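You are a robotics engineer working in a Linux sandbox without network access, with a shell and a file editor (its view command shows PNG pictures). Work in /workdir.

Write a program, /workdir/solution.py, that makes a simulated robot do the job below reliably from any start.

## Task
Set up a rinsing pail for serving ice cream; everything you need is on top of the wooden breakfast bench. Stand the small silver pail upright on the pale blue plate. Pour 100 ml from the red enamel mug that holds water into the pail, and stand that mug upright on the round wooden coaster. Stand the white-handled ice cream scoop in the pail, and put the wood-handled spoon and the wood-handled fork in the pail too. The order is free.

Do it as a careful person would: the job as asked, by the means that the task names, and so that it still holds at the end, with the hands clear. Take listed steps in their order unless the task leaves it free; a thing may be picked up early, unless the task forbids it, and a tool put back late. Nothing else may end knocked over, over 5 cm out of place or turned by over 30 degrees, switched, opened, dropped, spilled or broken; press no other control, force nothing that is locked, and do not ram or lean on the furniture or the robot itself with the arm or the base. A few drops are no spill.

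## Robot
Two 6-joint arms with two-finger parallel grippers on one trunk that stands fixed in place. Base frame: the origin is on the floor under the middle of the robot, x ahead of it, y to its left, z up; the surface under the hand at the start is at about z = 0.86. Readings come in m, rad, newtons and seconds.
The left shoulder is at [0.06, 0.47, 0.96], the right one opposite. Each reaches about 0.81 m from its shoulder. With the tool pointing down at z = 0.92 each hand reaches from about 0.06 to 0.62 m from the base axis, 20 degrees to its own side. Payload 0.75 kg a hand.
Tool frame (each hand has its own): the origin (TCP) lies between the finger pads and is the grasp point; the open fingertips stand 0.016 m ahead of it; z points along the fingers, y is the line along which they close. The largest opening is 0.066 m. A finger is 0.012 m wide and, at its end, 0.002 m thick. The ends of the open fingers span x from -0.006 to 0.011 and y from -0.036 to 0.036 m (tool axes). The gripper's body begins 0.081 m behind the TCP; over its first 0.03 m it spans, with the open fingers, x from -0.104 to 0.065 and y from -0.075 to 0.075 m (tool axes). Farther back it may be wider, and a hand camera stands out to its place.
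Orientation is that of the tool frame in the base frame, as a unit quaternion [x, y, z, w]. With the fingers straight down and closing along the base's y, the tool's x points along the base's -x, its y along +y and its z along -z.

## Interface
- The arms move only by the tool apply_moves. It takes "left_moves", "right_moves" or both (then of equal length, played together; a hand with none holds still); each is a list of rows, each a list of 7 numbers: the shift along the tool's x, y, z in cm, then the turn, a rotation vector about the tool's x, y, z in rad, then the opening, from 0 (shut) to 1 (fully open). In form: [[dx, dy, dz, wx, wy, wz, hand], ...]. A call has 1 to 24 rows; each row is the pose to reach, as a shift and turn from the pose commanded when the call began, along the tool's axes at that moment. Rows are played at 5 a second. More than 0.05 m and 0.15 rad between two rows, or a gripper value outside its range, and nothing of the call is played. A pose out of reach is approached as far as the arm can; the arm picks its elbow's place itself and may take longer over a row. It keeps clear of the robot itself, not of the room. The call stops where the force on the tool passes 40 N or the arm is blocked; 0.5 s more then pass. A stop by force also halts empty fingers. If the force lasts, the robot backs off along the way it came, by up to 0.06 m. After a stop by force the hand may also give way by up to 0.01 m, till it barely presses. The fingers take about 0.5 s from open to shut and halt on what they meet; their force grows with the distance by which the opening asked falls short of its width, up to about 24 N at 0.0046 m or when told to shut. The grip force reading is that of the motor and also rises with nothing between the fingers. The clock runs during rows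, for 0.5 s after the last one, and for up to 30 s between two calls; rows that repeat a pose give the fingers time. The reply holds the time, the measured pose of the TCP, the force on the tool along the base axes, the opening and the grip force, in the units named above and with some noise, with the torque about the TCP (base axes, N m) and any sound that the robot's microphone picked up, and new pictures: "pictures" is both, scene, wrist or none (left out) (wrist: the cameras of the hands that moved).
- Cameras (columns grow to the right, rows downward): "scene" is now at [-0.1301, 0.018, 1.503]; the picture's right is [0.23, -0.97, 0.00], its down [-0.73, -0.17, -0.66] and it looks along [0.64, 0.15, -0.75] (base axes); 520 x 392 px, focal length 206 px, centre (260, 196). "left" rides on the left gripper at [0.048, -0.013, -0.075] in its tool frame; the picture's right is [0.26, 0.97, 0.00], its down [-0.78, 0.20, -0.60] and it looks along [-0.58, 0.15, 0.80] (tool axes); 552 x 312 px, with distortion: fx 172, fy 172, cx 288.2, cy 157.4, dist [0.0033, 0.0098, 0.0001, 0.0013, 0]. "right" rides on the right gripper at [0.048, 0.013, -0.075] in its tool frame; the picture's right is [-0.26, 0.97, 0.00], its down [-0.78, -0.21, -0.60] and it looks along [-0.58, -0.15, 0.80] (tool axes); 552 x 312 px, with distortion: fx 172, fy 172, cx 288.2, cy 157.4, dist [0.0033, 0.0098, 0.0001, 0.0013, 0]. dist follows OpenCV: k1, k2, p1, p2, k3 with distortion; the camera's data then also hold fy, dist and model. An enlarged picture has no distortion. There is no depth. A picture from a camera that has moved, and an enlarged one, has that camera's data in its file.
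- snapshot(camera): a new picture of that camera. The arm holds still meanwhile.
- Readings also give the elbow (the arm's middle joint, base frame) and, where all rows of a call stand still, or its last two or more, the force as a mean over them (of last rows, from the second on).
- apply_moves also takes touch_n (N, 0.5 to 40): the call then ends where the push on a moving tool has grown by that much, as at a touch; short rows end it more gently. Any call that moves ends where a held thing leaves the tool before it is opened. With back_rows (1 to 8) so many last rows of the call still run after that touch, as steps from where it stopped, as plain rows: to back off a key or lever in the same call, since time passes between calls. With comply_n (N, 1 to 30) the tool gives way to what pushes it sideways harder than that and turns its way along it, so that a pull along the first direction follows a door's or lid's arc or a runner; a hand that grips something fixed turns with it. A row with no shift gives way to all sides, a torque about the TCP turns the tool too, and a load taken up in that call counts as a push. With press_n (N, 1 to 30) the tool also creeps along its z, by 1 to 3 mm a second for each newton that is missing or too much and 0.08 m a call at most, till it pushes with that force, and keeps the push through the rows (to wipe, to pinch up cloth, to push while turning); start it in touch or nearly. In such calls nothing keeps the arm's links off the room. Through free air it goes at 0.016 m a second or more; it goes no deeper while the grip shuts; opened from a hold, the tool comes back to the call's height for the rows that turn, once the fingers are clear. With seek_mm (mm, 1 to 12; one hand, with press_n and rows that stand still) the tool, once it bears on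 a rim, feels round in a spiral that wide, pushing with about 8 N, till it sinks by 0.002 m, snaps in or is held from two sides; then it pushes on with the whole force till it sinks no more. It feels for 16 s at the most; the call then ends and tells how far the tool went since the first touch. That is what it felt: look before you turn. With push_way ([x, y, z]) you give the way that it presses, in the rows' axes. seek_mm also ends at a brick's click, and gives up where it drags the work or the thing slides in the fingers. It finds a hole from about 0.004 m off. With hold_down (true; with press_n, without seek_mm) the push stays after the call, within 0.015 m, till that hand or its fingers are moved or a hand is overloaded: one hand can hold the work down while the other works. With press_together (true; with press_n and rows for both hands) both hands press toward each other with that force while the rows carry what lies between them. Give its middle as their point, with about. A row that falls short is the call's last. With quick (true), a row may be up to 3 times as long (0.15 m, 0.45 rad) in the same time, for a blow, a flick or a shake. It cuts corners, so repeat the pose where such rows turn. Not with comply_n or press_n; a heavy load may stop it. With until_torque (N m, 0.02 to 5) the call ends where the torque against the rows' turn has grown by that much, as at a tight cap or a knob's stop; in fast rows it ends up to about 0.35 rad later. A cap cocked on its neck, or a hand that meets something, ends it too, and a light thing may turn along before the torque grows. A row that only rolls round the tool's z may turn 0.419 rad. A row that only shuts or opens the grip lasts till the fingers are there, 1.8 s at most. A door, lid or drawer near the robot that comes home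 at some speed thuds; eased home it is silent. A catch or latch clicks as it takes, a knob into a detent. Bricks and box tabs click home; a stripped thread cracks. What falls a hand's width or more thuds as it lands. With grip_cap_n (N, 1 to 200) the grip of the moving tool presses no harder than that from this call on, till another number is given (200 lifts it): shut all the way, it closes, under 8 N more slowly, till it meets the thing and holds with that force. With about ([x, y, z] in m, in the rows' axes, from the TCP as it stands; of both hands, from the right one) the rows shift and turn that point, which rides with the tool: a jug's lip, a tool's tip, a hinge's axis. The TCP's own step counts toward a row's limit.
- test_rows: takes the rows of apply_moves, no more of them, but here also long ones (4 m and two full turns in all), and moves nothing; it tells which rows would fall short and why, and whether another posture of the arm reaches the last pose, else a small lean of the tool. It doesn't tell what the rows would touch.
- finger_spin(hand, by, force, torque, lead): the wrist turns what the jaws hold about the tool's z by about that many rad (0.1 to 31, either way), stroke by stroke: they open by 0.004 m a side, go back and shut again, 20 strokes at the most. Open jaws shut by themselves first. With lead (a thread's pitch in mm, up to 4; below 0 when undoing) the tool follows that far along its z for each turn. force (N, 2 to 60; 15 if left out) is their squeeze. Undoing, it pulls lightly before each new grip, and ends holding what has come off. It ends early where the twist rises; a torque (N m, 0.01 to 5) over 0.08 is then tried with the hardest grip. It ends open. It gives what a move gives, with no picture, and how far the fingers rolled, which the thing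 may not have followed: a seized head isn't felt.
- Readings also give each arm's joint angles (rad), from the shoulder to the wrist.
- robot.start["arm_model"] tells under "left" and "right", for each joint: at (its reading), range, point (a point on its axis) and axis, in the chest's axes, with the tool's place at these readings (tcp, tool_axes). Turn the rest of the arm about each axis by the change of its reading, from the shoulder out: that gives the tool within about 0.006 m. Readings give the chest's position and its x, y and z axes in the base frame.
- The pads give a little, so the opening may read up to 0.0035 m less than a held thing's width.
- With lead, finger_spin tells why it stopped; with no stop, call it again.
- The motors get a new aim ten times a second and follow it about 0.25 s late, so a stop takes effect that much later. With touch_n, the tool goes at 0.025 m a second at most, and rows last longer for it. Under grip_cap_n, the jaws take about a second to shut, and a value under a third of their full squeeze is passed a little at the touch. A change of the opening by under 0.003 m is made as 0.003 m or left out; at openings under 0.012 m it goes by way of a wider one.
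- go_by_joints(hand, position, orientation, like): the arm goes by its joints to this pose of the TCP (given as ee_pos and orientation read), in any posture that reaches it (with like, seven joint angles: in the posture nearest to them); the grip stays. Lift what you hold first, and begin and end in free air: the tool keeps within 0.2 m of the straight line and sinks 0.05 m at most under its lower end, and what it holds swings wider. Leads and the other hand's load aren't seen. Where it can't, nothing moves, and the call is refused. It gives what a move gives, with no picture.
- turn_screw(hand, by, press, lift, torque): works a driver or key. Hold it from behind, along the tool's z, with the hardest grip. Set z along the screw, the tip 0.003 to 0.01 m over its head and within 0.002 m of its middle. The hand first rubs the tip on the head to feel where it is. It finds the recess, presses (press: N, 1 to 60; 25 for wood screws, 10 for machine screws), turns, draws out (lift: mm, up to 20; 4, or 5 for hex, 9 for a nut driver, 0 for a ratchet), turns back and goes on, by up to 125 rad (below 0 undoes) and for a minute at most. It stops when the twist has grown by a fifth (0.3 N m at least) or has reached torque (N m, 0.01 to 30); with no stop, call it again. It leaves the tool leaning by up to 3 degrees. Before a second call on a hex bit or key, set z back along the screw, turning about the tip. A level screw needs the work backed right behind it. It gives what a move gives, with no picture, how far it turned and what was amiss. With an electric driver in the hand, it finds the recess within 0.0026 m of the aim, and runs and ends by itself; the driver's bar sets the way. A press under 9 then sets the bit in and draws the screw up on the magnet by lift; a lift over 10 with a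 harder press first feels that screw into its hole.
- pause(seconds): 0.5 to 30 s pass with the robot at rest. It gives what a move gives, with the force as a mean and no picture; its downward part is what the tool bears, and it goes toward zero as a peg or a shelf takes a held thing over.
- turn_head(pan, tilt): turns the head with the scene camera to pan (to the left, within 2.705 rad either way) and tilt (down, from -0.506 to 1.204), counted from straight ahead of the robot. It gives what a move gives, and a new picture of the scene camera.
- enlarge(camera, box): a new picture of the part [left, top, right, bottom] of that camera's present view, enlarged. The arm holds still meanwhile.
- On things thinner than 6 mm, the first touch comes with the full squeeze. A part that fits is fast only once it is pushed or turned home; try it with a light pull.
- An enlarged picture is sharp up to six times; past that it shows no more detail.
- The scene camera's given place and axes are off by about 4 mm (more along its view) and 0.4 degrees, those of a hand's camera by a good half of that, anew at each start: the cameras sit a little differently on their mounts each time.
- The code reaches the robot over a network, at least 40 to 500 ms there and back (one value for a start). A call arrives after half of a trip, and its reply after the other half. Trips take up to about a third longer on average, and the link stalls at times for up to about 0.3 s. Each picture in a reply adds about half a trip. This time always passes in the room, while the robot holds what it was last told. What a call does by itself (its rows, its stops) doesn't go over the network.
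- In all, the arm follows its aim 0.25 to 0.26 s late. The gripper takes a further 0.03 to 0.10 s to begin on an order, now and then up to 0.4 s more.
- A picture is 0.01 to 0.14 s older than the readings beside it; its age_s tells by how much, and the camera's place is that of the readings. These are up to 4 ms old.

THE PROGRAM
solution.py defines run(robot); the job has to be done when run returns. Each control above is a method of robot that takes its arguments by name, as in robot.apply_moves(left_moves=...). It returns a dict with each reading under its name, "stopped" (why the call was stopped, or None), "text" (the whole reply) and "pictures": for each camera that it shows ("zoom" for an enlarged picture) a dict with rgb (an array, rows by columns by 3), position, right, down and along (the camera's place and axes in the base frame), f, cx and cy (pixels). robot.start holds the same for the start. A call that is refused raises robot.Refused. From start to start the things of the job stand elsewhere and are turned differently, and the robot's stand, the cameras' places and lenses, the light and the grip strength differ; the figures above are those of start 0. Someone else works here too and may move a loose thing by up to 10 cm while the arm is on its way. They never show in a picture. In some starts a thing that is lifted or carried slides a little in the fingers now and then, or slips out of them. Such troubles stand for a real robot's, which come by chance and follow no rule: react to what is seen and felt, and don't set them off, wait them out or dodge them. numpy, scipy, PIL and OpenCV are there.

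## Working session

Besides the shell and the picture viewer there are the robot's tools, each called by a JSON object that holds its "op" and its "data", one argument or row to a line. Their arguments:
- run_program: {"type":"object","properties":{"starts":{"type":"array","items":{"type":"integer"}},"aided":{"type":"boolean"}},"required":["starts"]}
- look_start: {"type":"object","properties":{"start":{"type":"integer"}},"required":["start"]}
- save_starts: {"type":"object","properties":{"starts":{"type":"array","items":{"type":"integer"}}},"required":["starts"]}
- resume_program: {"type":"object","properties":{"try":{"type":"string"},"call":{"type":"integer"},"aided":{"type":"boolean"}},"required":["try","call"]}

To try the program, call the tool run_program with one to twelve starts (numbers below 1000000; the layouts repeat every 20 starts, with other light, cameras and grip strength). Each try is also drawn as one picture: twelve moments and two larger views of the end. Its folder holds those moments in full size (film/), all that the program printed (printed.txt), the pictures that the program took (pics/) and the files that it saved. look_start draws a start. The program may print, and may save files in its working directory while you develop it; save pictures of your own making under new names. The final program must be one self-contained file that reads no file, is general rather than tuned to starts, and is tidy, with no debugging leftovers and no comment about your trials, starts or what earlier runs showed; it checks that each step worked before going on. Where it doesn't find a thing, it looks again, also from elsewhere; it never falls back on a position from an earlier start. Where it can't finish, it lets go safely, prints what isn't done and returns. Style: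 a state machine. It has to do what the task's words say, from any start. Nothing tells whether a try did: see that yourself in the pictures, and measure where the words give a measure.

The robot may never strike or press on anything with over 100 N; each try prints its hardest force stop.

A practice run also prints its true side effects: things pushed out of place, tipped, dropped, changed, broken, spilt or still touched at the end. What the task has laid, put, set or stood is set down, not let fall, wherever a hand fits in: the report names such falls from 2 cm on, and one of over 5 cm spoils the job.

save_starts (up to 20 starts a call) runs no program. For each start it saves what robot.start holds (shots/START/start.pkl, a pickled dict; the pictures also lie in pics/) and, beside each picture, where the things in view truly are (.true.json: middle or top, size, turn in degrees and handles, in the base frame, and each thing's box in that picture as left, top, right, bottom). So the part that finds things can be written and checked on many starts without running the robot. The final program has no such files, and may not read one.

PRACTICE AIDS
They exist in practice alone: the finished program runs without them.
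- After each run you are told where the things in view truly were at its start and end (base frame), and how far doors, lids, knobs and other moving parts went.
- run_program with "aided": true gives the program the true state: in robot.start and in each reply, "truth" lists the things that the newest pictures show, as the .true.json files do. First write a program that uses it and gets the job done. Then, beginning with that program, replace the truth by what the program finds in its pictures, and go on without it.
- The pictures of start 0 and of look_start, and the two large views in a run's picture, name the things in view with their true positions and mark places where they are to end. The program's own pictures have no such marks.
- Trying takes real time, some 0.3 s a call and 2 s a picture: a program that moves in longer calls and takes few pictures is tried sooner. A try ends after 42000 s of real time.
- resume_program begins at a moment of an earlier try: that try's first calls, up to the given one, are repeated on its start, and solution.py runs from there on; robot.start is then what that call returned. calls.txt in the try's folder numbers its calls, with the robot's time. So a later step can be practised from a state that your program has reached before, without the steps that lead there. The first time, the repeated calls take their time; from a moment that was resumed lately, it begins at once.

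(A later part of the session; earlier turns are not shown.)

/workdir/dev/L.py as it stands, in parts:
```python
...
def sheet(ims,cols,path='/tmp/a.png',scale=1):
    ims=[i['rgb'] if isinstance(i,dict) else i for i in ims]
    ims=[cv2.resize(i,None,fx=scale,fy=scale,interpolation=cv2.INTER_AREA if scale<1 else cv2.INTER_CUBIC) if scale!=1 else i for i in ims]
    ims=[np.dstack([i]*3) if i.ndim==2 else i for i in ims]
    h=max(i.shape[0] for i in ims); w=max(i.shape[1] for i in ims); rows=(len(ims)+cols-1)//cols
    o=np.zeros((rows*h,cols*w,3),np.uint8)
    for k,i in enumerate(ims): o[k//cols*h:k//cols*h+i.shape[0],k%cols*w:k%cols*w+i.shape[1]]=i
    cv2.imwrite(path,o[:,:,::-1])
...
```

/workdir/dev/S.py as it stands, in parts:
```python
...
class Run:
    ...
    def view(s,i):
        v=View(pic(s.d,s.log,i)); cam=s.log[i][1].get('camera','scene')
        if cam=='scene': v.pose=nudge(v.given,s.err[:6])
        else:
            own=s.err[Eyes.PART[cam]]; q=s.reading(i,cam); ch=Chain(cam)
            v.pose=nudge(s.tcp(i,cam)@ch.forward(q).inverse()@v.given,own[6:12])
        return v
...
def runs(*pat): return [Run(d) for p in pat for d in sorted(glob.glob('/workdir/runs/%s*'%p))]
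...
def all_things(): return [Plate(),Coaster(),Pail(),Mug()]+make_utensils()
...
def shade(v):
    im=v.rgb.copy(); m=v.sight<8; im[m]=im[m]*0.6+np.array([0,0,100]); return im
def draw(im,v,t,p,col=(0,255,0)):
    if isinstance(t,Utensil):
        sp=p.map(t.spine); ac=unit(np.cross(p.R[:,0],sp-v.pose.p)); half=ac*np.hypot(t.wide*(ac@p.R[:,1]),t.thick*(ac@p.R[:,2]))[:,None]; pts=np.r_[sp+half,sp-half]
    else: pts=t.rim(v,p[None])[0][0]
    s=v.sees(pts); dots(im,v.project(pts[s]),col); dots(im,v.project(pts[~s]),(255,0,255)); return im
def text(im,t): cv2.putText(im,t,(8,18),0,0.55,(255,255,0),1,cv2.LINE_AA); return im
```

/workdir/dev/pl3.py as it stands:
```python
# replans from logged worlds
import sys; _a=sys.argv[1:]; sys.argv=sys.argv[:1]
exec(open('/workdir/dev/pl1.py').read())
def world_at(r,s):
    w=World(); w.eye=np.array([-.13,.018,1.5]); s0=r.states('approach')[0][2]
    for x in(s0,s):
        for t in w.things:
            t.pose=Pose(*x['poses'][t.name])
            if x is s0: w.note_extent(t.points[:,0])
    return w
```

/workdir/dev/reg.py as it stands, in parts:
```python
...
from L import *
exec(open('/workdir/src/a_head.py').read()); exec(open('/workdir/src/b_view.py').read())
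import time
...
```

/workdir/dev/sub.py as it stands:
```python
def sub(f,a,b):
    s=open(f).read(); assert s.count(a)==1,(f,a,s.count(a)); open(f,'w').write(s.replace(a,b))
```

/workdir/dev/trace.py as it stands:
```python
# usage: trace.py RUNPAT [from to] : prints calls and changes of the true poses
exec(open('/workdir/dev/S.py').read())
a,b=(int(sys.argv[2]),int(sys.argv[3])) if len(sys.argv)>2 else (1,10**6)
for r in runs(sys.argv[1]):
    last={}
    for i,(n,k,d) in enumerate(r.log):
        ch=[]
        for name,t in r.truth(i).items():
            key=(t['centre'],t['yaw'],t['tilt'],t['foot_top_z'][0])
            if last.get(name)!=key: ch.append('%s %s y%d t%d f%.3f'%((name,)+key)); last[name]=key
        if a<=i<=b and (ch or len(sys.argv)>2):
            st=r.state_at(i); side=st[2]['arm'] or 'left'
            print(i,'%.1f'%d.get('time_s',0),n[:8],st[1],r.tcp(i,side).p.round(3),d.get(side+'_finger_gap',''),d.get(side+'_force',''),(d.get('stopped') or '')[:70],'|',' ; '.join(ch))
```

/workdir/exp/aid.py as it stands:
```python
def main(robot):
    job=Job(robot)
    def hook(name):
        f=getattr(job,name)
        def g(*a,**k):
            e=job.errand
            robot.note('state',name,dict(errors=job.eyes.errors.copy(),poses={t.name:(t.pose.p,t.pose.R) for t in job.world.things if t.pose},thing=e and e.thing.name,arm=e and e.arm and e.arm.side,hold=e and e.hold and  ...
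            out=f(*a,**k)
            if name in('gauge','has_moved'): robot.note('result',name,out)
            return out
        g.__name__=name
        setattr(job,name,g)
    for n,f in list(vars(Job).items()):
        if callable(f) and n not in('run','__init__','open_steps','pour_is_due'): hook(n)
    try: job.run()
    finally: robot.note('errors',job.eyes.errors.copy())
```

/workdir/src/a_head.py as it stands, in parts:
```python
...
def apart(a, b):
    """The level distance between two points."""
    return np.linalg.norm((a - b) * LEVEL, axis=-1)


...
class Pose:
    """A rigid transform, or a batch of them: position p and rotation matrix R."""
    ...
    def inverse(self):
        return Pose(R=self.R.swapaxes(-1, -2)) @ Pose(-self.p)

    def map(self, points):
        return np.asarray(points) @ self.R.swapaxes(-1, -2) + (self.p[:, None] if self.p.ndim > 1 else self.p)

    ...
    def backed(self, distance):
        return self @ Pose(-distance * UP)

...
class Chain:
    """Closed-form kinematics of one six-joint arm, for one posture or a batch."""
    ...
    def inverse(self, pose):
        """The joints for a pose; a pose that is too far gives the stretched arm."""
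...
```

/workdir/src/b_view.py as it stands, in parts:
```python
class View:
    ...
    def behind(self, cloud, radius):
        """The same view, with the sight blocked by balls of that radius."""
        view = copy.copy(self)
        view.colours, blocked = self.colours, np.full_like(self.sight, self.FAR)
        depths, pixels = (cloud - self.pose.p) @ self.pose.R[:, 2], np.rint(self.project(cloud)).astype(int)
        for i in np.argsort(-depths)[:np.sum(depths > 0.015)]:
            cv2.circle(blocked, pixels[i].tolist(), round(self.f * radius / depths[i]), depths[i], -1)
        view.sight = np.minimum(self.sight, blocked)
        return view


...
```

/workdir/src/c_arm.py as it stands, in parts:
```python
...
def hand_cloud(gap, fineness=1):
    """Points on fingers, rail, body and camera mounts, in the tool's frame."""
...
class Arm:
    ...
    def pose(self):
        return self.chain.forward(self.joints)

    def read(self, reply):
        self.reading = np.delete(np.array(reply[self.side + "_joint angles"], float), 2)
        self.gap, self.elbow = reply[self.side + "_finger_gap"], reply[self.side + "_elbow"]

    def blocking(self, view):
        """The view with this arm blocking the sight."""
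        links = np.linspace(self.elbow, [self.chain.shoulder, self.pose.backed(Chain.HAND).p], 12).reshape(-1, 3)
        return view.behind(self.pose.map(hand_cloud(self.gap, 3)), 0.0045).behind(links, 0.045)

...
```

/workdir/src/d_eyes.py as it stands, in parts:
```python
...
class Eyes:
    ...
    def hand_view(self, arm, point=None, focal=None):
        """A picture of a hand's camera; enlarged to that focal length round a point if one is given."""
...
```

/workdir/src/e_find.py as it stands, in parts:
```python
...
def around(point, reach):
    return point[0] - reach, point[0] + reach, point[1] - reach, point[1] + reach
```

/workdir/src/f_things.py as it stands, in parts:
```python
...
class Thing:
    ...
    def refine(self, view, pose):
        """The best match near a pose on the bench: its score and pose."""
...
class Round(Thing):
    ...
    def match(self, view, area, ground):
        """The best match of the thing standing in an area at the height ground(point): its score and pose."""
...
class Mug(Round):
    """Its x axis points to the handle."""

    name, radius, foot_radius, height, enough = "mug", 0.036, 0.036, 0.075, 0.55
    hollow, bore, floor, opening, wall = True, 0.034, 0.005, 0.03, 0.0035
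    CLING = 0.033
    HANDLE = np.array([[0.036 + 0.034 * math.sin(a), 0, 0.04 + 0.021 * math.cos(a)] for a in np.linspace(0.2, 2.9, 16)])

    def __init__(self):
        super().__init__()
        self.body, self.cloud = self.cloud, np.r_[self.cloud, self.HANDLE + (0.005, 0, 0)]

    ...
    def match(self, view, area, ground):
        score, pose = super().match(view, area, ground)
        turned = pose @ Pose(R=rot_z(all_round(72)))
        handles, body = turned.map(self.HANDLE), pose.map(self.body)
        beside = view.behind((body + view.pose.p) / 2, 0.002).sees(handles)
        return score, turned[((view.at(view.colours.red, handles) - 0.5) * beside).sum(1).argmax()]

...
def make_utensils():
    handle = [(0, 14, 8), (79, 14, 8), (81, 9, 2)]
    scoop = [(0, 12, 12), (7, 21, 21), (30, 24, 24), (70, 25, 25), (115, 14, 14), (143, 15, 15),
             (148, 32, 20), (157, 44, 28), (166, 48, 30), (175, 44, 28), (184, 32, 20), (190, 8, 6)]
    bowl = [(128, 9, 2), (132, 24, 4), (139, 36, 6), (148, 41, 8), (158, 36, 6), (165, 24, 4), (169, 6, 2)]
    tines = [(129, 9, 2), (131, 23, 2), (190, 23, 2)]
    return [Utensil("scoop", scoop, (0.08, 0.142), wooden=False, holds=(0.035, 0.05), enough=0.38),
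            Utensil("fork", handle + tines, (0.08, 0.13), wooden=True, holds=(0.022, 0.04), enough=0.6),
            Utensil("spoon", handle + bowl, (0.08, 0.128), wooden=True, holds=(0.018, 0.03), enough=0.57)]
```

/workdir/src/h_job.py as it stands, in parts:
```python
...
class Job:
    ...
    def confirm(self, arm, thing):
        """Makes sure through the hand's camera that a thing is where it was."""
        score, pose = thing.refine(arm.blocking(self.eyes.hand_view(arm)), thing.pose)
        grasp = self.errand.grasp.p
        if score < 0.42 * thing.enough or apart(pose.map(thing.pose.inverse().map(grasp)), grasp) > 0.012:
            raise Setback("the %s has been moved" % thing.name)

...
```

View /tmp/a.png

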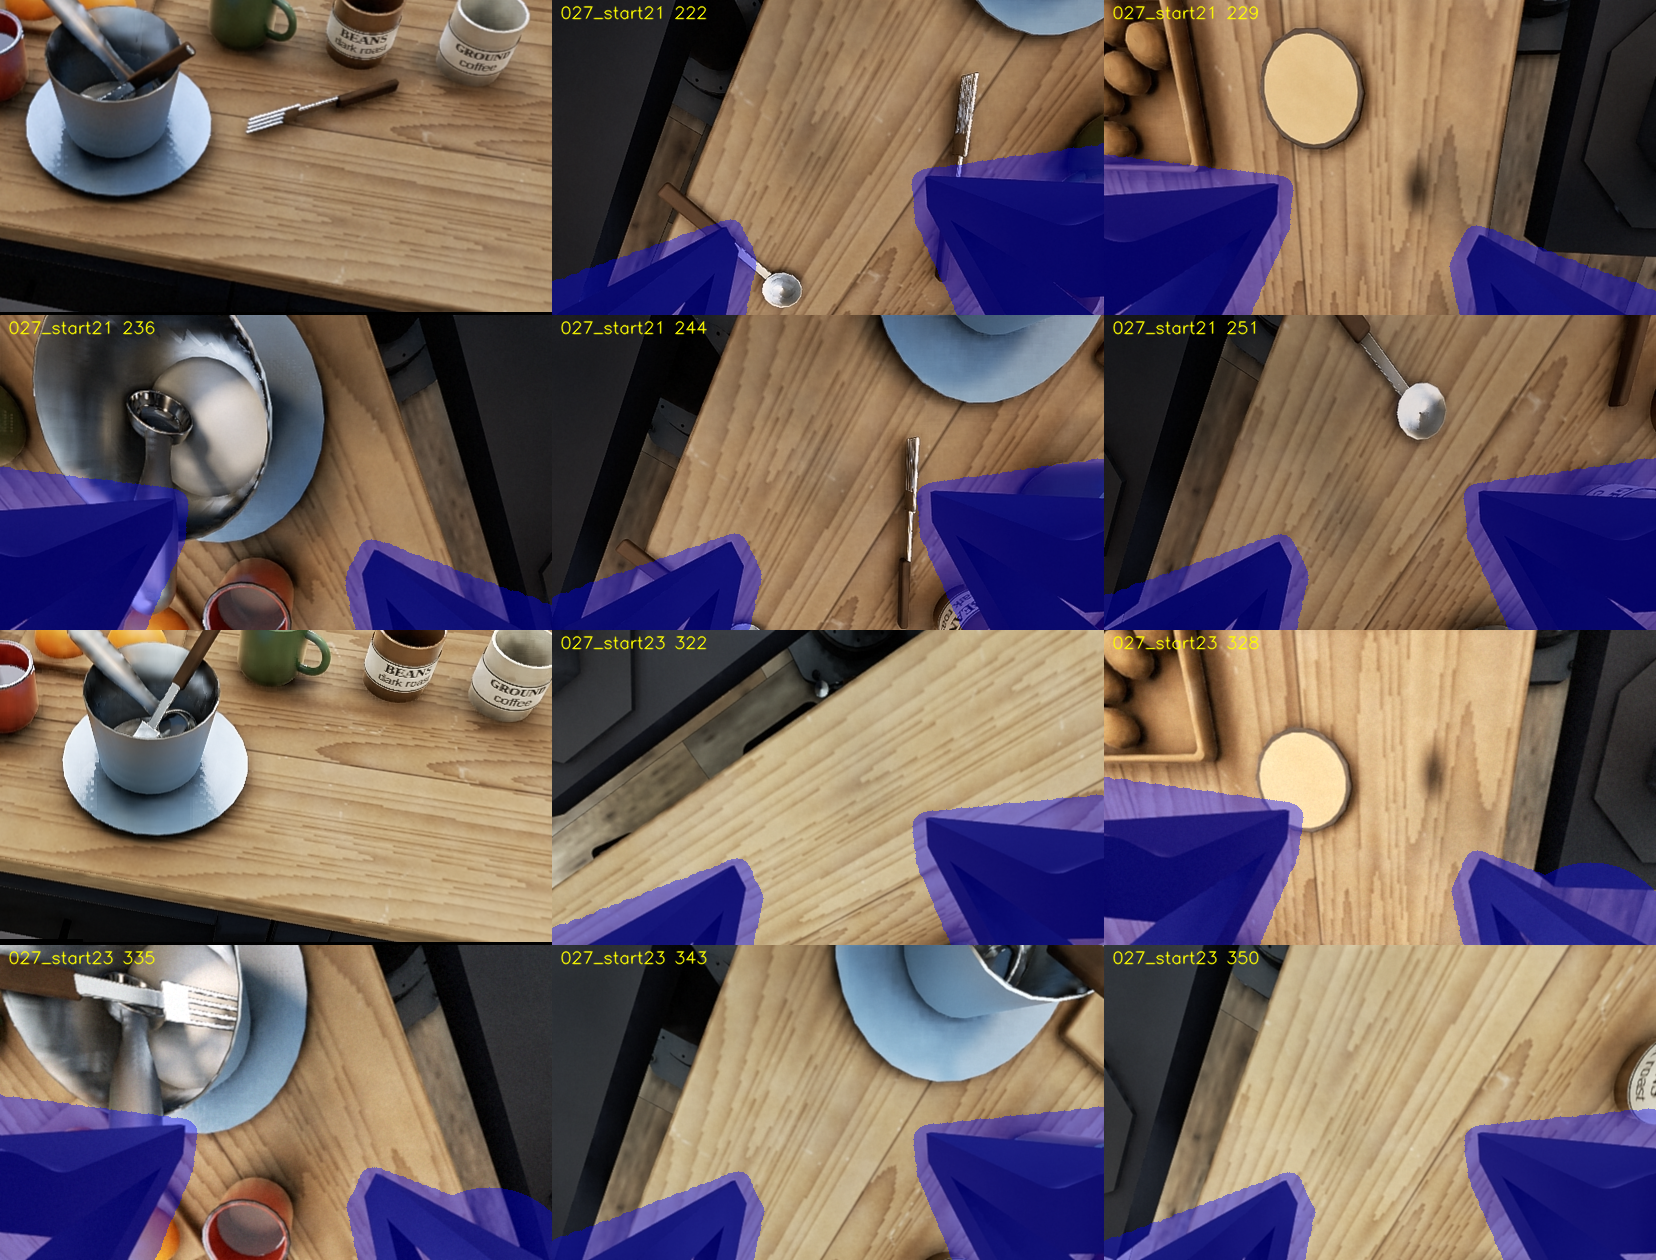

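```bash
cd /workdir && export OMP_NUM_THREADS=1 OPENBLAS_NUM_THREADS=1 && cat > dev/ev9.py <<'E'
# confirm(): scores when the thing is there / has truly moved
exec(open('/workdir/dev/S.py').read())
D=collections.defaultdict(list); TH={t.name:t for t in all_things()}
for r in runs(*sys.argv[1:]):
    S=r.states()
    for k,(i,n,s) in enumerate(S):
        if n!='confirm': continue
        r.err=s['errors']; t=TH[s['thing']]; p=Pose(*s['poses'][t.name]); v=r.arm(i+1,s['arm']).blocking(r.view(i+2))
        sc,q=t.refine(v,p); g=(p@Pose(*s['hold']).inverse()).p; sh=apart(q.map(p.inverse().map(g)),g)
        a=[x for x in S[:k] if x[1]=='approach'][-1][0]; T0,T1=r.truth_at(a)[t.name],r.truth_at(i+2)[t.name]
        mv=apart(np.array(T0['centre']),np.array(T1['centre'])); D[t.name,mv>.008].append((sc,1000*sh))
        if mv>.008 or S[k+1][1]=='recover': print(r.name,i,t.name,'score %.2f shift %.0f moved %.0f'%(sc,1000*sh,1000*mv),T1['yaw']-T0['yaw'],'nth',sum(x[1]=='confirm' and x[0]>=a for x in S[:k]),S[k+1][1])
for k,v in sorted(D.items()): v=np.array(v); print(k,len(v),np.percentile(v[:,0],[0,5,50,100]).round(2),np.percentile(v[:,1],[50,95,100]).round())
E
(python3 dev/ev9.py 024 025 026 027 > /tmp/p0.txt & python3 dev/ev5.py 027_start21 | tail -3 > /tmp/p1.txt; wait); cat /tmp/p0.txt /tmp/p1.txt;  python3 dev/trace.py 024_start52 50 62 | cut -c1-170
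```

```text
024_start31 358 spoon score 0.04 shift 3 moved 77 357.0 nth 1 recover
024_start33 51 pail score 0.41 shift 8 moved 50 0.0 nth 0 confirm
024_start33 54 pail score 0.43 shift 13 moved 50 0.0 nth 1 recover
024_start52 51 pail score 0.47 shift 9 moved 54 0.0 nth 0 confirm
024_start52 54 pail score 0.55 shift 4 moved 54 0.0 nth 1 take
024_start67 165 fork score 0.24 shift 1 moved 0 0.0 nth 0 recover
025_start52 173 fork score 0.05 shift 5 moved 0 0.0 nth 2 recover
026_start21 120 scoop score 0.05 shift 7 moved 59 6.0 nth 0 recover
026_start21 279 spoon score 0.50 shift 14 moved 0 0.0 nth 0 recover
026_start21 294 spoon score 0.52 shift 13 moved 0 0.0 nth 0 recover
026_start21 321 spoon score 0.44 shift 19 moved 0 0.0 nth 0 recover
026_start23 80 pail score 0.21 shift 13 moved 68 -4.0 nth 0 recover
026_start30 306 spoon score 0.44 shift 12 moved 0 0.0 nth 2 recover
027_start23 228 fork score 0.10 shift 3 moved 0 0.0 nth 2 recover
027_start25 123 scoop score 0.64 shift 15 moved 0 0.0 nth 2 recover
('fork', np.False_) 91 [0.05 0.33 0.62 0.84] [ 2.  6. 10.]
('mug', np.False_) 28 [0.64 0.65 0.83 0.91] [2. 3. 4.]
('pail', np.False_) 58 [0.43 0.53 0.87 0.94] [ 3. 10. 12.]
('pail', np.True_) 5 [0.21 0.25 0.43 0.55] [ 9. 13. 13.]
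('scoop', np.False_) 93 [0.4  0.44 0.68 0.9 ] [ 4.  9. 15.]
('scoop', np.True_) 1 [0.05 0.05 0.05 0.05] [7. 7. 7.]
('spoon', np.False_) 133 [0.36 0.45 0.67 0.85] [ 2.  8. 19.]
('spoon', np.True_) 1 [0.04 0.04 0.04 0.04] [3. 3. 3.]
21 9 pla 0.98/9 coa 0.52/13 pai 0.86/10 mug 0.88/11 !!for 0.56/121 spo 0.58/7 sco 0.22 in0.79/17
21 10 pla 0.98/9 coa 0.55/13 pai 0.85/10 mug 0.88/11 !!for 0.47/121 sco 0.22 in0.77/17 spo 0.34 in0.40/26
21 11 pla 0.98/9 coa 0.55/13 pai 0.84/10 mug 0.88/11 !!for 0.46/121 sco 0.22 in0.77/18 spo 0.34 in0.39/28
50 122.5 pause travel [0.455 0.008 0.985] 0.0359 [-8.0, 12.3, 0.5]  | 
51 0.0 snapshot travel [0.455 0.008 0.985]    | 
52 125.6 pause confirm [0.455 0.008 0.985] 0.0359 [-7.5, 11.8, 0.4]  | 
53 0.0 snapshot confirm [0.455 0.008 0.985]    | 
54 127.7 apply_mo confirm [ 0.472 -0.002  0.969] 0.0359 [-12.2, 15.2, -1.0]  | 
55 129.0 pause confirm [ 0.472 -0.002  0.969] 0.0359 [-12.9, 15.5, -0.6]  | 
56 0.0 snapshot confirm [ 0.472 -0.002  0.969]    | 
57 132.0 apply_mo confirm [ 0.496 -0.014  0.941] 0.0359 [-13.9, 16.1, -1.0]  | 
58 133.4 apply_mo take [ 0.498 -0.014  0.942] 0.012 [-3.8, 4.2, 3.8]  | 
59 135.1 apply_mo take [ 0.497 -0.014  0.942] 0.0 [-11.4, 13.4, -1.3]  | 
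60 136.5 apply_mo let_go [ 0.497 -0.015  0.941] 0.012 [-14.3, 18.3, -2.3]  | 
61 137.9 apply_mo let_go [ 0.497 -0.014  0.941] 0.0359 [-15.6, 19.0, -3.4]  | 
62 140.2 apply_mo let_go [0.466 0.002 0.976] 0.0359 [14.0, -17.6, -0.4]  | 
```

```bash
cd /workdir && cat > /tmp/t.py <<'E'
exec(open('/workdir/dev/pl3.py').read())
TH={t.name:t for t in all_things()}; ims=[]
for nm,i in(('024_start67',165),('025_start52',173),('027_start23',228),('026_start30',306),('027_start25',123),('024_start52',54)):
    r=runs(nm)[0]; s=[x for x in r.states('confirm') if x[0]==i][0][2]; r.err=s['errors']; t=TH[s['thing']]; p=Pose(*s['poses'][t.name]); v=r.arm(i+1,s['arm']).blocking(r.view(i+2))
    ims.append(text(draw(v.rgb.copy(),v,t,p),nm)); print(nm,[(r.truth_at(j)[t.name]['centre'],r.truth_at(j)[t.name]['yaw']) for j in(i-12,i+2,i+14)])
sheet(ims,3)
R=[]
for r in runs('024','025','026','027'):
    for i,n,s in r.states('confirm'):
        if s['thing'] not in('pail','mug'): continue
        r.err=s['errors']; w=world_at(r,s); t=TH[s['thing']]; p=Pose(*s['poses'][t.name]); v=r.arm(i+1,s['arm']).blocking(r.view(i+2))
        a=t.refine(v,p); b=t.match(v,around(p.p,.11),w.ground); R.append((r.name,i,t.name,round(float(a[0]),2),round(float(b[0]),2),round(1000*apart(b[1].p,p.p))))
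print(len(R)); 
for x in R:
    if x[5]>8 or x[3]<.65: print(x)
E
python3 /tmp/t.py
```

```text
024_start67 [([0.286, -0.095, 0.864], 90.0), ([0.286, -0.095, 0.864], 90.0), ([0.286, -0.095, 0.864], 90.0)]
025_start52 [([0.377, -0.262, 0.864], -110.0), ([0.377, -0.262, 0.864], -110.0), ([0.377, -0.262, 0.864], -110.0)]
027_start23 [([0.473, -0.103, 0.864], -89.0), ([0.473, -0.103, 0.864], -89.0), ([0.473, -0.103, 0.864], -88.0)]
026_start30 [([0.243, -0.103, 0.864], 58.0), ([0.243, -0.103, 0.864], 58.0), ([0.243, -0.103, 0.864], 58.0)]
027_start25 [([0.287, 0.386, 0.873], 88.0), ([0.287, 0.386, 0.873], 88.0), ([0.287, 0.386, 0.873], 88.0)]
024_start52 [([0.48, -0.08, 0.91], 90.0), ([0.483, -0.134, 0.91], 90.0), ([0.483, -0.134, 0.91], 90.0)]
91
('024_start33', 51, 'pail', 0.41, 0.79, 54)
('024_start33', 54, 'pail', 0.43, 0.7, 54)
('024_start37', 54, 'pail', 0.78, 0.8, 12)
('024_start42', 54, 'pail', 0.72, 0.75, 136)
('024_start52', 51, 'pail', 0.47, 0.83, 58)
('024_start52', 54, 'pail', 0.55, 0.49, 56)
('024_start69', 54, 'pail', 0.68, 0.65, 128)
('025_start34', 90, 'mug', 0.64, 0.64, 2)
('026_start21', 51, 'pail', 0.91, 0.68, 26)
('026_start21', 54, 'pail', 0.87, 0.7, 24)
('026_start21', 79, 'pail', 0.75, 0.76, 9)
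('026_start21', 82, 'pail', 0.71, 0.74, 16)
('026_start23', 80, 'pail', 0.21, 0.69, 121)
('026_start30', 51, 'pail', 0.83, 0.81, 10)
('026_start30', 54, 'pail', 0.79, 0.75, 12)
('026_start30', 79, 'pail', 0.5, 0.67, 102)
('026_start30', 82, 'pail', 0.43, 0.68, 30)
('027_start21', 51, 'pail', 0.91, 0.66, 38)
('027_start21', 54, 'pail', 0.83, 0.72, 23)
('027_start21', 79, 'pail', 0.54, 0.75, 18)
('027_start21', 82, 'pail', 0.51, 0.68, 26)
('027_start23', 80, 'pail', 0.64, 0.73, 21)
('027_start23', 83, 'pail', 0.63, 0.75, 21)
('027_start25', 85, 'pail', 0.81, 0.62, 93)
```

View /tmp/a.png

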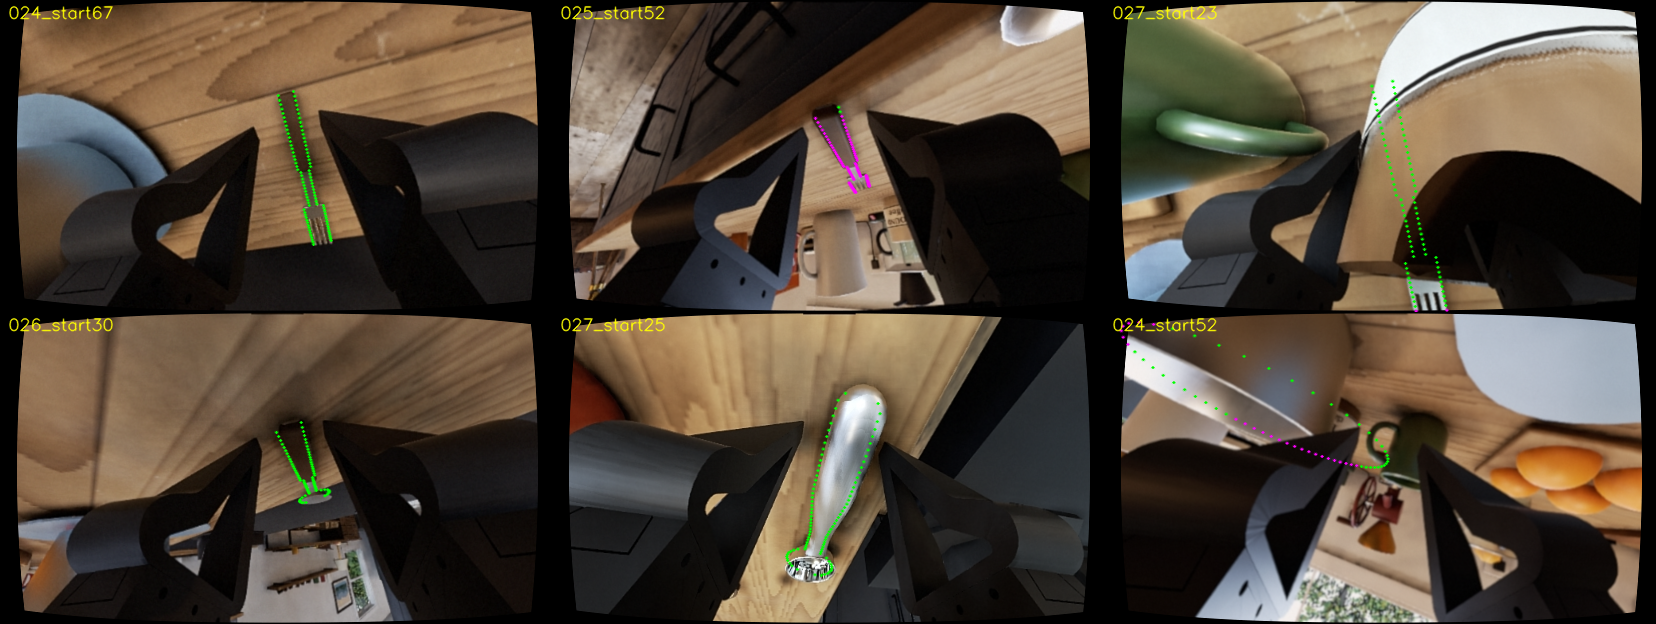

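```bash
cd /workdir && cat > /tmp/t.py <<'E'
exec(open('/workdir/dev/S.py').read())
r=runs('025_start52')[0]; i=173; a=r.arm(i+1,'right'); v=r.view(i+2)
links=np.linspace(a.elbow,[a.chain.shoulder,a.pose.backed(Chain.HAND).p],12).reshape(-1,3)
print(((links-v.pose.p)@v.pose.R)[::3].round(3), a.gap)
c=(a.pose.map(hand_cloud(a.gap,3))-v.pose.p)@v.pose.R; m=(c[:,2]>.015); print(c[m][np.argsort(c[m][:,2])[:3]])
w=a.blocking(v); print(np.unique(w.sight[120:180,270:300]).round(3))
sheet([shade(v.behind(links,.045)),shade(w)],2)
E
python3 /tmp/t.py
```

```text
[[-0.198  0.322 -0.15 ]
 [-0.18   0.303 -0.142]
 [-0.233  0.254 -0.116]
 [-0.126  0.246 -0.119]
 [-0.268  0.186 -0.082]
 [-0.073  0.189 -0.096]
 [-0.303  0.119 -0.048]
 [-0.02   0.132 -0.072]] 0.0395
[[ 0.0176  0.1047  0.015 ]
 [-0.0135 -0.0014  0.0151]
 [-0.0089  0.0854  0.0151]]
[0.015 0.016]
```

View /tmp/a.png

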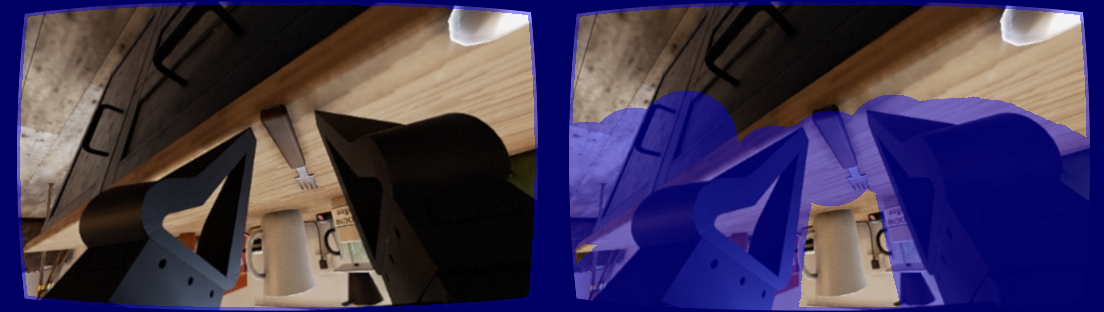

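```bash
cd /workdir && python3 - <<'E'
exec(open('dev/sub.py').read())
sub('src/b_view.py',"depths > 0.015","depths > 0.025")
f='src/h_job.py'
sub(f,'''        """Makes sure through the hand's camera that a thing is where it was."""
        score, pose = thing.refine(arm.blocking(self.eyes.hand_view(arm)), thing.pose)
        grasp = self.errand.grasp.p
        if score < 0.42 * thing.enough or apart(pose.map(thing.pose.inverse().map(grasp)), grasp) > 0.012:
''','''        """Makes sure through the hand's camera that a thing is where it was; less strictly with each attempt."""
        score, pose = thing.refine(arm.blocking(self.eyes.hand_view(arm)), thing.pose)
        shift = (self.errand.grasp.inverse() @ pose @ self.errand.hold.inverse()).p
        leeway = 0.8 + 0.2 * self.attempts[thing]
        if score * leeway < (0.6 if thing.hollow else 0.22) or np.linalg.norm(shift / (0.018, 0.011, 0.018)) > leeway:
''')
f='src/f_things.py'
sub(f,"enough=0.6)","enough=0.44)")
sub(f,"enough=0.57)","enough=0.44)")
sub(f,'''"mug", 0.036, 0.036, 0.075, 0.55''','''"mug", 0.036, 0.036, 0.075, 0.5''')
E
dev/mk.sh src/*.py exp/common.py exp/aid.py
```

```text
(no output)
```

{"op": "run_program", "data": {
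  "starts": [1008,1011,1012,1013,1014,1015],
  "aided": true
}}

```text
start 1008: the program ran to its end; ended at 578 s after 308 calls; force stops 0; side effects: none; picture: runs/028_start1008/film.png
truly, at the start (base frame, m): ice pail middle [0.48, 0.02, 0.91], turned 90.0 degrees; dessert plate middle [0.44, 0.2, 0.866], turned 90.0 degrees; enamel camping mug middle [0.48, 0.398, 0.897], turned 90.0 degrees; birch coaster middle [0.396, 0.575, 0.864], turned 107.0 degrees; ice cream scoop middle [0.36, 0.41, 0.873], turned 90.0 degrees; wood-handled spoon middle [0.343, -0.149, 0.864], turned 122.0 degrees; wood-handled fork middle [0.386, -0.045, 0.864], turned 90.0 degrees; enamel water jug middle [0.623, -0.38, 0.945], turned -150.0 degrees; halved orange middle [0.608, 0.255, 0.892], turned 170.0 degrees; halved orange middle [0.608, 0.345, 0.892], turned -150.0 degrees; batter jug middle [0.633, -0.618, 0.92], turned -110.0 degrees
truly, at the end (base frame, m): ice pail middle [0.441, 0.201, 0.923], turned 124.0 degrees; dessert plate middle [0.44, 0.2, 0.866], turned 90.0 degrees; enamel camping mug middle [0.412, 0.584, 0.906], turned 30.0 degrees; birch coaster middle [0.396, 0.575, 0.864], turned 107.0 degrees; ice cream scoop middle [0.465, 0.219, 0.949], turned -108.0 degrees; wood-handled spoon middle [0.412, 0.194, 0.941], turned -175.0 degrees; wood-handled fork middle [0.431, 0.182, 0.941], turned 160.0 degrees
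truly, parts that move: breakfast bench third top drawer slides from 0 (shut) to 710 (open) mm: 0 at the start, 0 to 0 on the way, 0 at the end
Setback in carry: the spoon has met something in the pail
Setback in carry: the spoon has met something in the pail
The rinsing pail is set up.

start 1011: the program ran to its end; ended at 529 s after 254 calls; force stops 0; side effects: none; picture: runs/028_start1011/film.png
truly, at the start (base frame, m): ice pail middle [0.48, -0.08, 0.91], turned 90.0 degrees; dessert plate middle [0.44, 0.1, 0.866], turned 90.0 degrees; enamel camping mug middle [0.48, 0.298, 0.897], turned 90.0 degrees; birch coaster middle [0.481, 0.459, 0.864], turned -13.0 degrees; ice cream scoop middle [0.343, 0.361, 0.873], turned 103.0 degrees; wood-handled spoon middle [0.459, -0.212, 0.864], turned 87.0 degrees; wood-handled fork middle [0.386, -0.145, 0.864], turned 90.0 degrees; enamel water jug middle [0.623, -0.48, 0.945], turned -150.0 degrees; halved orange middle [0.608, 0.245, 0.892], turned -150.0 degrees; halved orange middle [0.608, 0.155, 0.892], turned 170.0 degrees; walnut middle [0.588, 0.382, 0.881], turned 130.0 degrees
truly, at the end (base frame, m): ice pail middle [0.44, 0.103, 0.923], turned 88.0 degrees; dessert plate middle [0.44, 0.1, 0.866], turned 90.0 degrees; enamel camping mug middle [0.477, 0.476, 0.906], turned 105.0 degrees; birch coaster middle [0.481, 0.459, 0.864], turned -13.0 degrees; ice cream scoop middle [0.469, 0.121, 0.951], turned -103.0 degrees; wood-handled spoon middle [0.444, 0.083, 0.94], turned 86.0 degrees; wood-handled fork middle [0.46, 0.094, 0.943], turned 56.0 degrees
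truly, parts that move: coffee brewer switch turns from 0 (shut) to 50 (open) degrees: -0 at the start, -0 to -0 on the way, -0 at the end; breakfast bench third top drawer slides from 0 (shut) to 710 (open) mm: 0 at the start, 0 to 0 on the way, 0 at the end; coffee mill crank turns from 0 (shut) to 360 (open) degrees: 0 at the start, 0 to 0 on the way, 0 at the end
The rinsing pail is set up.

start 1012: the program ran to its end; ended at 536 s after 265 calls; force stops 0; side effects: none; picture: runs/028_start1012/film.png
truly, at the start (base frame, m): ice pail middle [0.48, -0.08, 0.91], turned 90.0 degrees; dessert plate middle [0.44, 0.1, 0.866], turned 90.0 degrees; enamel camping mug middle [0.465, 0.284, 0.897], turned -167.0 degrees; birch coaster middle [0.45, 0.44, 0.864], turned 60.0 degrees; ice cream scoop middle [0.33, 0.369, 0.873], turned 100.0 degrees; wood-handled spoon middle [0.339, -0.097, 0.864], turned 128.0 degrees; wood-handled fork middle [0.377, -0.262, 0.864], turned -110.0 degrees; halved orange middle [0.608, 0.155, 0.892], turned 170.0 degrees; stoneware mug middle [0.611, -0.025, 0.905], turned -120.0 degrees; coffee bean jar middle [0.62, -0.15, 0.903], turned -90.0 degrees
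truly, at the end (base frame, m): ice pail middle [0.449, 0.103, 0.923], turned 131.0 degrees; dessert plate middle [0.44, 0.1, 0.866], turned 90.0 degrees; enamel camping mug middle [0.451, 0.464, 0.906], turned 76.0 degrees; birch coaster middle [0.45, 0.44, 0.864], turned 60.0 degrees; ice cream scoop middle [0.476, 0.124, 0.951], turned -100.0 degrees; wood-handled spoon middle [0.44, 0.08, 0.937], turned 43.0 degrees; wood-handled fork middle [0.461, 0.084, 0.941], turned -158.0 degrees
truly, parts that move: breakfast bench third top drawer slides from 0 (shut) to 710 (open) mm: 0 at the start, 0 to 0 on the way, 0 at the end; breakfast bench second top drawer slides from 0 (shut) to 710 (open) mm: 0 at the start, 0 to 0 on the way, 0 at the end
Setback in take: stopped in row 5 (right hand): the held thing left the tool; the commanded pose is now the measured one
The rinsing pail is set up.

start 1013: the program ran to its end; ended at 729 s after 331 calls; force stops 1, the hardest at 40 N; side effects: none; picture: runs/028_start1013/film.png
truly, at the start (base frame, m): ice pail middle [0.38, -0.03, 0.91], turned 90.0 degrees; dessert plate middle [0.34, 0.15, 0.866], turned 90.0 degrees; enamel camping mug middle [0.37, 0.373, 0.897], turned 128.0 degrees; birch coaster middle [0.374, 0.524, 0.864], turned -155.0 degrees; ice cream scoop middle [0.238, 0.39, 0.873], turned -99.0 degrees; wood-handled spoon middle [0.29, -0.249, 0.864], turned 57.0 degrees; wood-handled fork middle [0.288, -0.128, 0.864], turned 91.0 degrees; enamel water jug middle [0.523, -0.43, 0.945], turned -150.0 degrees; halved orange middle [0.508, 0.295, 0.892], turned -150.0 degrees; halved orange middle [0.508, 0.205, 0.892], turned 170.0 degrees; walnut middle [0.488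, 0.432, 0.881], turned 130.0 degrees; walnut middle [0.518, 0.416, 0.881], turned -20.0 degrees; small cutting board middle [0.55, 0.25, 0.867], turned 90.0 degrees; batter jug middle [0.533, -0.668, 0.92], turned -110.0 degrees; walnut middle [0.516, 0.451, 0.881], turned 80.0 degrees; halved orange middle [0.593, 0.295, 0.892], turned 130.0 degrees
truly, at the end (base frame, m): ice pail middle [0.343, 0.153, 0.923], turned 125.0 degrees; dessert plate middle [0.34, 0.15, 0.866], turned 90.0 degrees; enamel camping mug middle [0.357, 0.515, 0.906], turned -149.0 degrees; birch coaster middle [0.374, 0.524, 0.864], turned -155.0 degrees; ice cream scoop middle [0.372, 0.158, 0.948], turned -135.0 degrees; wood-handled spoon middle [0.333, 0.136, 0.951], turned 102.0 degrees; wood-handled fork middle [0.341, 0.126, 0.945], turned 11.0 degrees
truly, parts that move: breakfast bench third top drawer slides from 0 (shut) to 710 (open) mm: 0 at the start, 0 to 0 on the way, 0 at the end; coffee mill crank turns from 0 (shut) to 360 (open) degrees: 0 at the start, 0 to 0 on the way, 0 at the end; waffle iron switch turns from 0 (shut) to 50 (open) degrees: -0 at the start, -0 to -0 on the way, -0 at the end
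Setback in take: stopped in row 5 (left hand): the held thing left the tool; the commanded pose is now the measured one
Setback in take: stopped in row 1 (left hand): the force on the tool passed its limit at 40 N (the readings are from after the stop); the commanded pose is now the measured one
Setback in carry: the fork has met something in the pail
Setback in take: stopped in row 5 (right hand): the held thing left the tool; the commanded pose is now the measured one
The rinsing pail is set up.

start 1014: the program ran to its end; ended at 540 s after 245 calls; force stops 0; side effects: none; picture: runs/028_start1014/film.png
truly, at the start (base frame, m): ice pail middle [0.38, -0.08, 0.91], turned 90.0 degrees; dessert plate middle [0.34, 0.1, 0.866], turned 90.0 degrees; enamel camping mug middle [0.38, 0.298, 0.897], turned 90.0 degrees; birch coaster middle [0.38, 0.392, 0.864], turned 90.0 degrees; ice cream scoop middle [0.264, 0.35, 0.873], turned -111.0 degrees; wood-handled spoon middle [0.34, -0.236, 0.864], turned 67.0 degrees; wood-handled fork middle [0.286, -0.145, 0.864], turned 90.0 degrees; enamel water jug middle [0.523, -0.48, 0.945], turned -150.0 degrees; halved orange middle [0.508, 0.155, 0.892], turned 170.0 degrees; halved orange middle [0.508, 0.245, 0.892], turned -150.0 degrees; small cutting board middle [0.55, 0.2, 0.867], turned 90.0 degrees; ground coffee jar middle [0.52, -0.28, 0.903], turned -90.0 degrees; walnut middle [0.488, 0.382, 0.881], turned 130.0 degrees; stoneware mug middle [0.511, -0.025, 0.905], turned -120.0 degrees; walnut middle [0.518, 0.366, 0.881], turned -20.0 degrees; halved orange middle [0.593, 0.155, 0.892], turned 90.0 degrees
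truly, at the end (base frame, m): ice pail middle [0.345, 0.099, 0.923], turned 83.0 degrees; dessert plate middle [0.34, 0.1, 0.866], turned 90.0 degrees; enamel camping mug middle [0.362, 0.379, 0.906], turned -142.0 degrees; birch coaster middle [0.38, 0.392, 0.864], turned 90.0 degrees; ice cream scoop middle [0.365, 0.103, 0.945], turned -169.0 degrees; wood-handled spoon middle [0.337, 0.079, 0.949], turned -134.0 degrees; wood-handled fork middle [0.323, 0.078, 0.952], turned -137.0 degrees
truly, parts that move: coffee mill crank turns from 0 (shut) to 360 (open) degrees: 0 at the start, 0 to 0 on the way, 0 at the end; breakfast bench third top drawer slides from 0 (shut) to 710 (open) mm: 0 at the start, 0 to 0 on the way, 0 at the end
The rinsing pail is set up.

start 1015: the program ran to its end; ended at 514 s after 263 calls; force stops 0; side effects: none; picture: runs/028_start1015/film.png
truly, at the start (base frame, m): ice pail middle [0.38, -0.03, 0.91], turned 90.0 degrees; dessert plate middle [0.34, 0.15, 0.866], turned 90.0 degrees; enamel camping mug middle [0.38, 0.348, 0.897], turned 90.0 degrees; birch coaster middle [0.354, 0.466, 0.864], turned 95.0 degrees; ice cream scoop middle [0.26, 0.36, 0.873], turned 90.0 degrees; wood-handled spoon middle [0.312, -0.189, 0.864], turned 57.0 degrees; wood-handled fork middle [0.286, -0.095, 0.864], turned 90.0 degrees; enamel water jug middle [0.523, -0.43, 0.945], turned -150.0 degrees; halved orange middle [0.508, 0.295, 0.892], turned -150.0 degrees; halved orange middle [0.508, 0.205, 0.892], turned 170.0 degrees; walnut middle [0.488, 0.432, 0.881], turned 130.0 degrees; walnut middle [0.518, 0.416, 0.881], turned -20.0 degrees; walnut middle [0.516, 0.451, 0.881], turned 80.0 degrees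; batter jug middle [0.533, -0.668, 0.92], turned -110.0 degrees; small cutting board middle [0.55, 0.25, 0.867], turned 90.0 degrees; walnut middle [0.549, 0.433, 0.881], turned -170.0 degrees
truly, at the end (base frame, m): ice pail middle [0.338, 0.152, 0.923], turned 69.0 degrees; dessert plate middle [0.34, 0.15, 0.866], turned 90.0 degrees; enamel camping mug middle [0.356, 0.484, 0.906], turned 89.0 degrees; birch coaster middle [0.354, 0.466, 0.864], turned 95.0 degrees; ice cream scoop middle [0.358, 0.173, 0.949], turned -93.0 degrees; wood-handled spoon middle [0.321, 0.133, 0.94], turned 48.0 degrees; wood-handled fork middle [0.347, 0.132, 0.944], turned 25.0 degrees
truly, parts that move: breakfast bench third top drawer slides from 0 (shut) to 710 (open) mm: 0 at the start, 0 to 0 on the way, 0 at the end; coffee mill crank turns from 0 (shut) to 360 (open) degrees: 0 at the start, 0 to 0 on the way, 0 at the end
The rinsing pail is set up.
```

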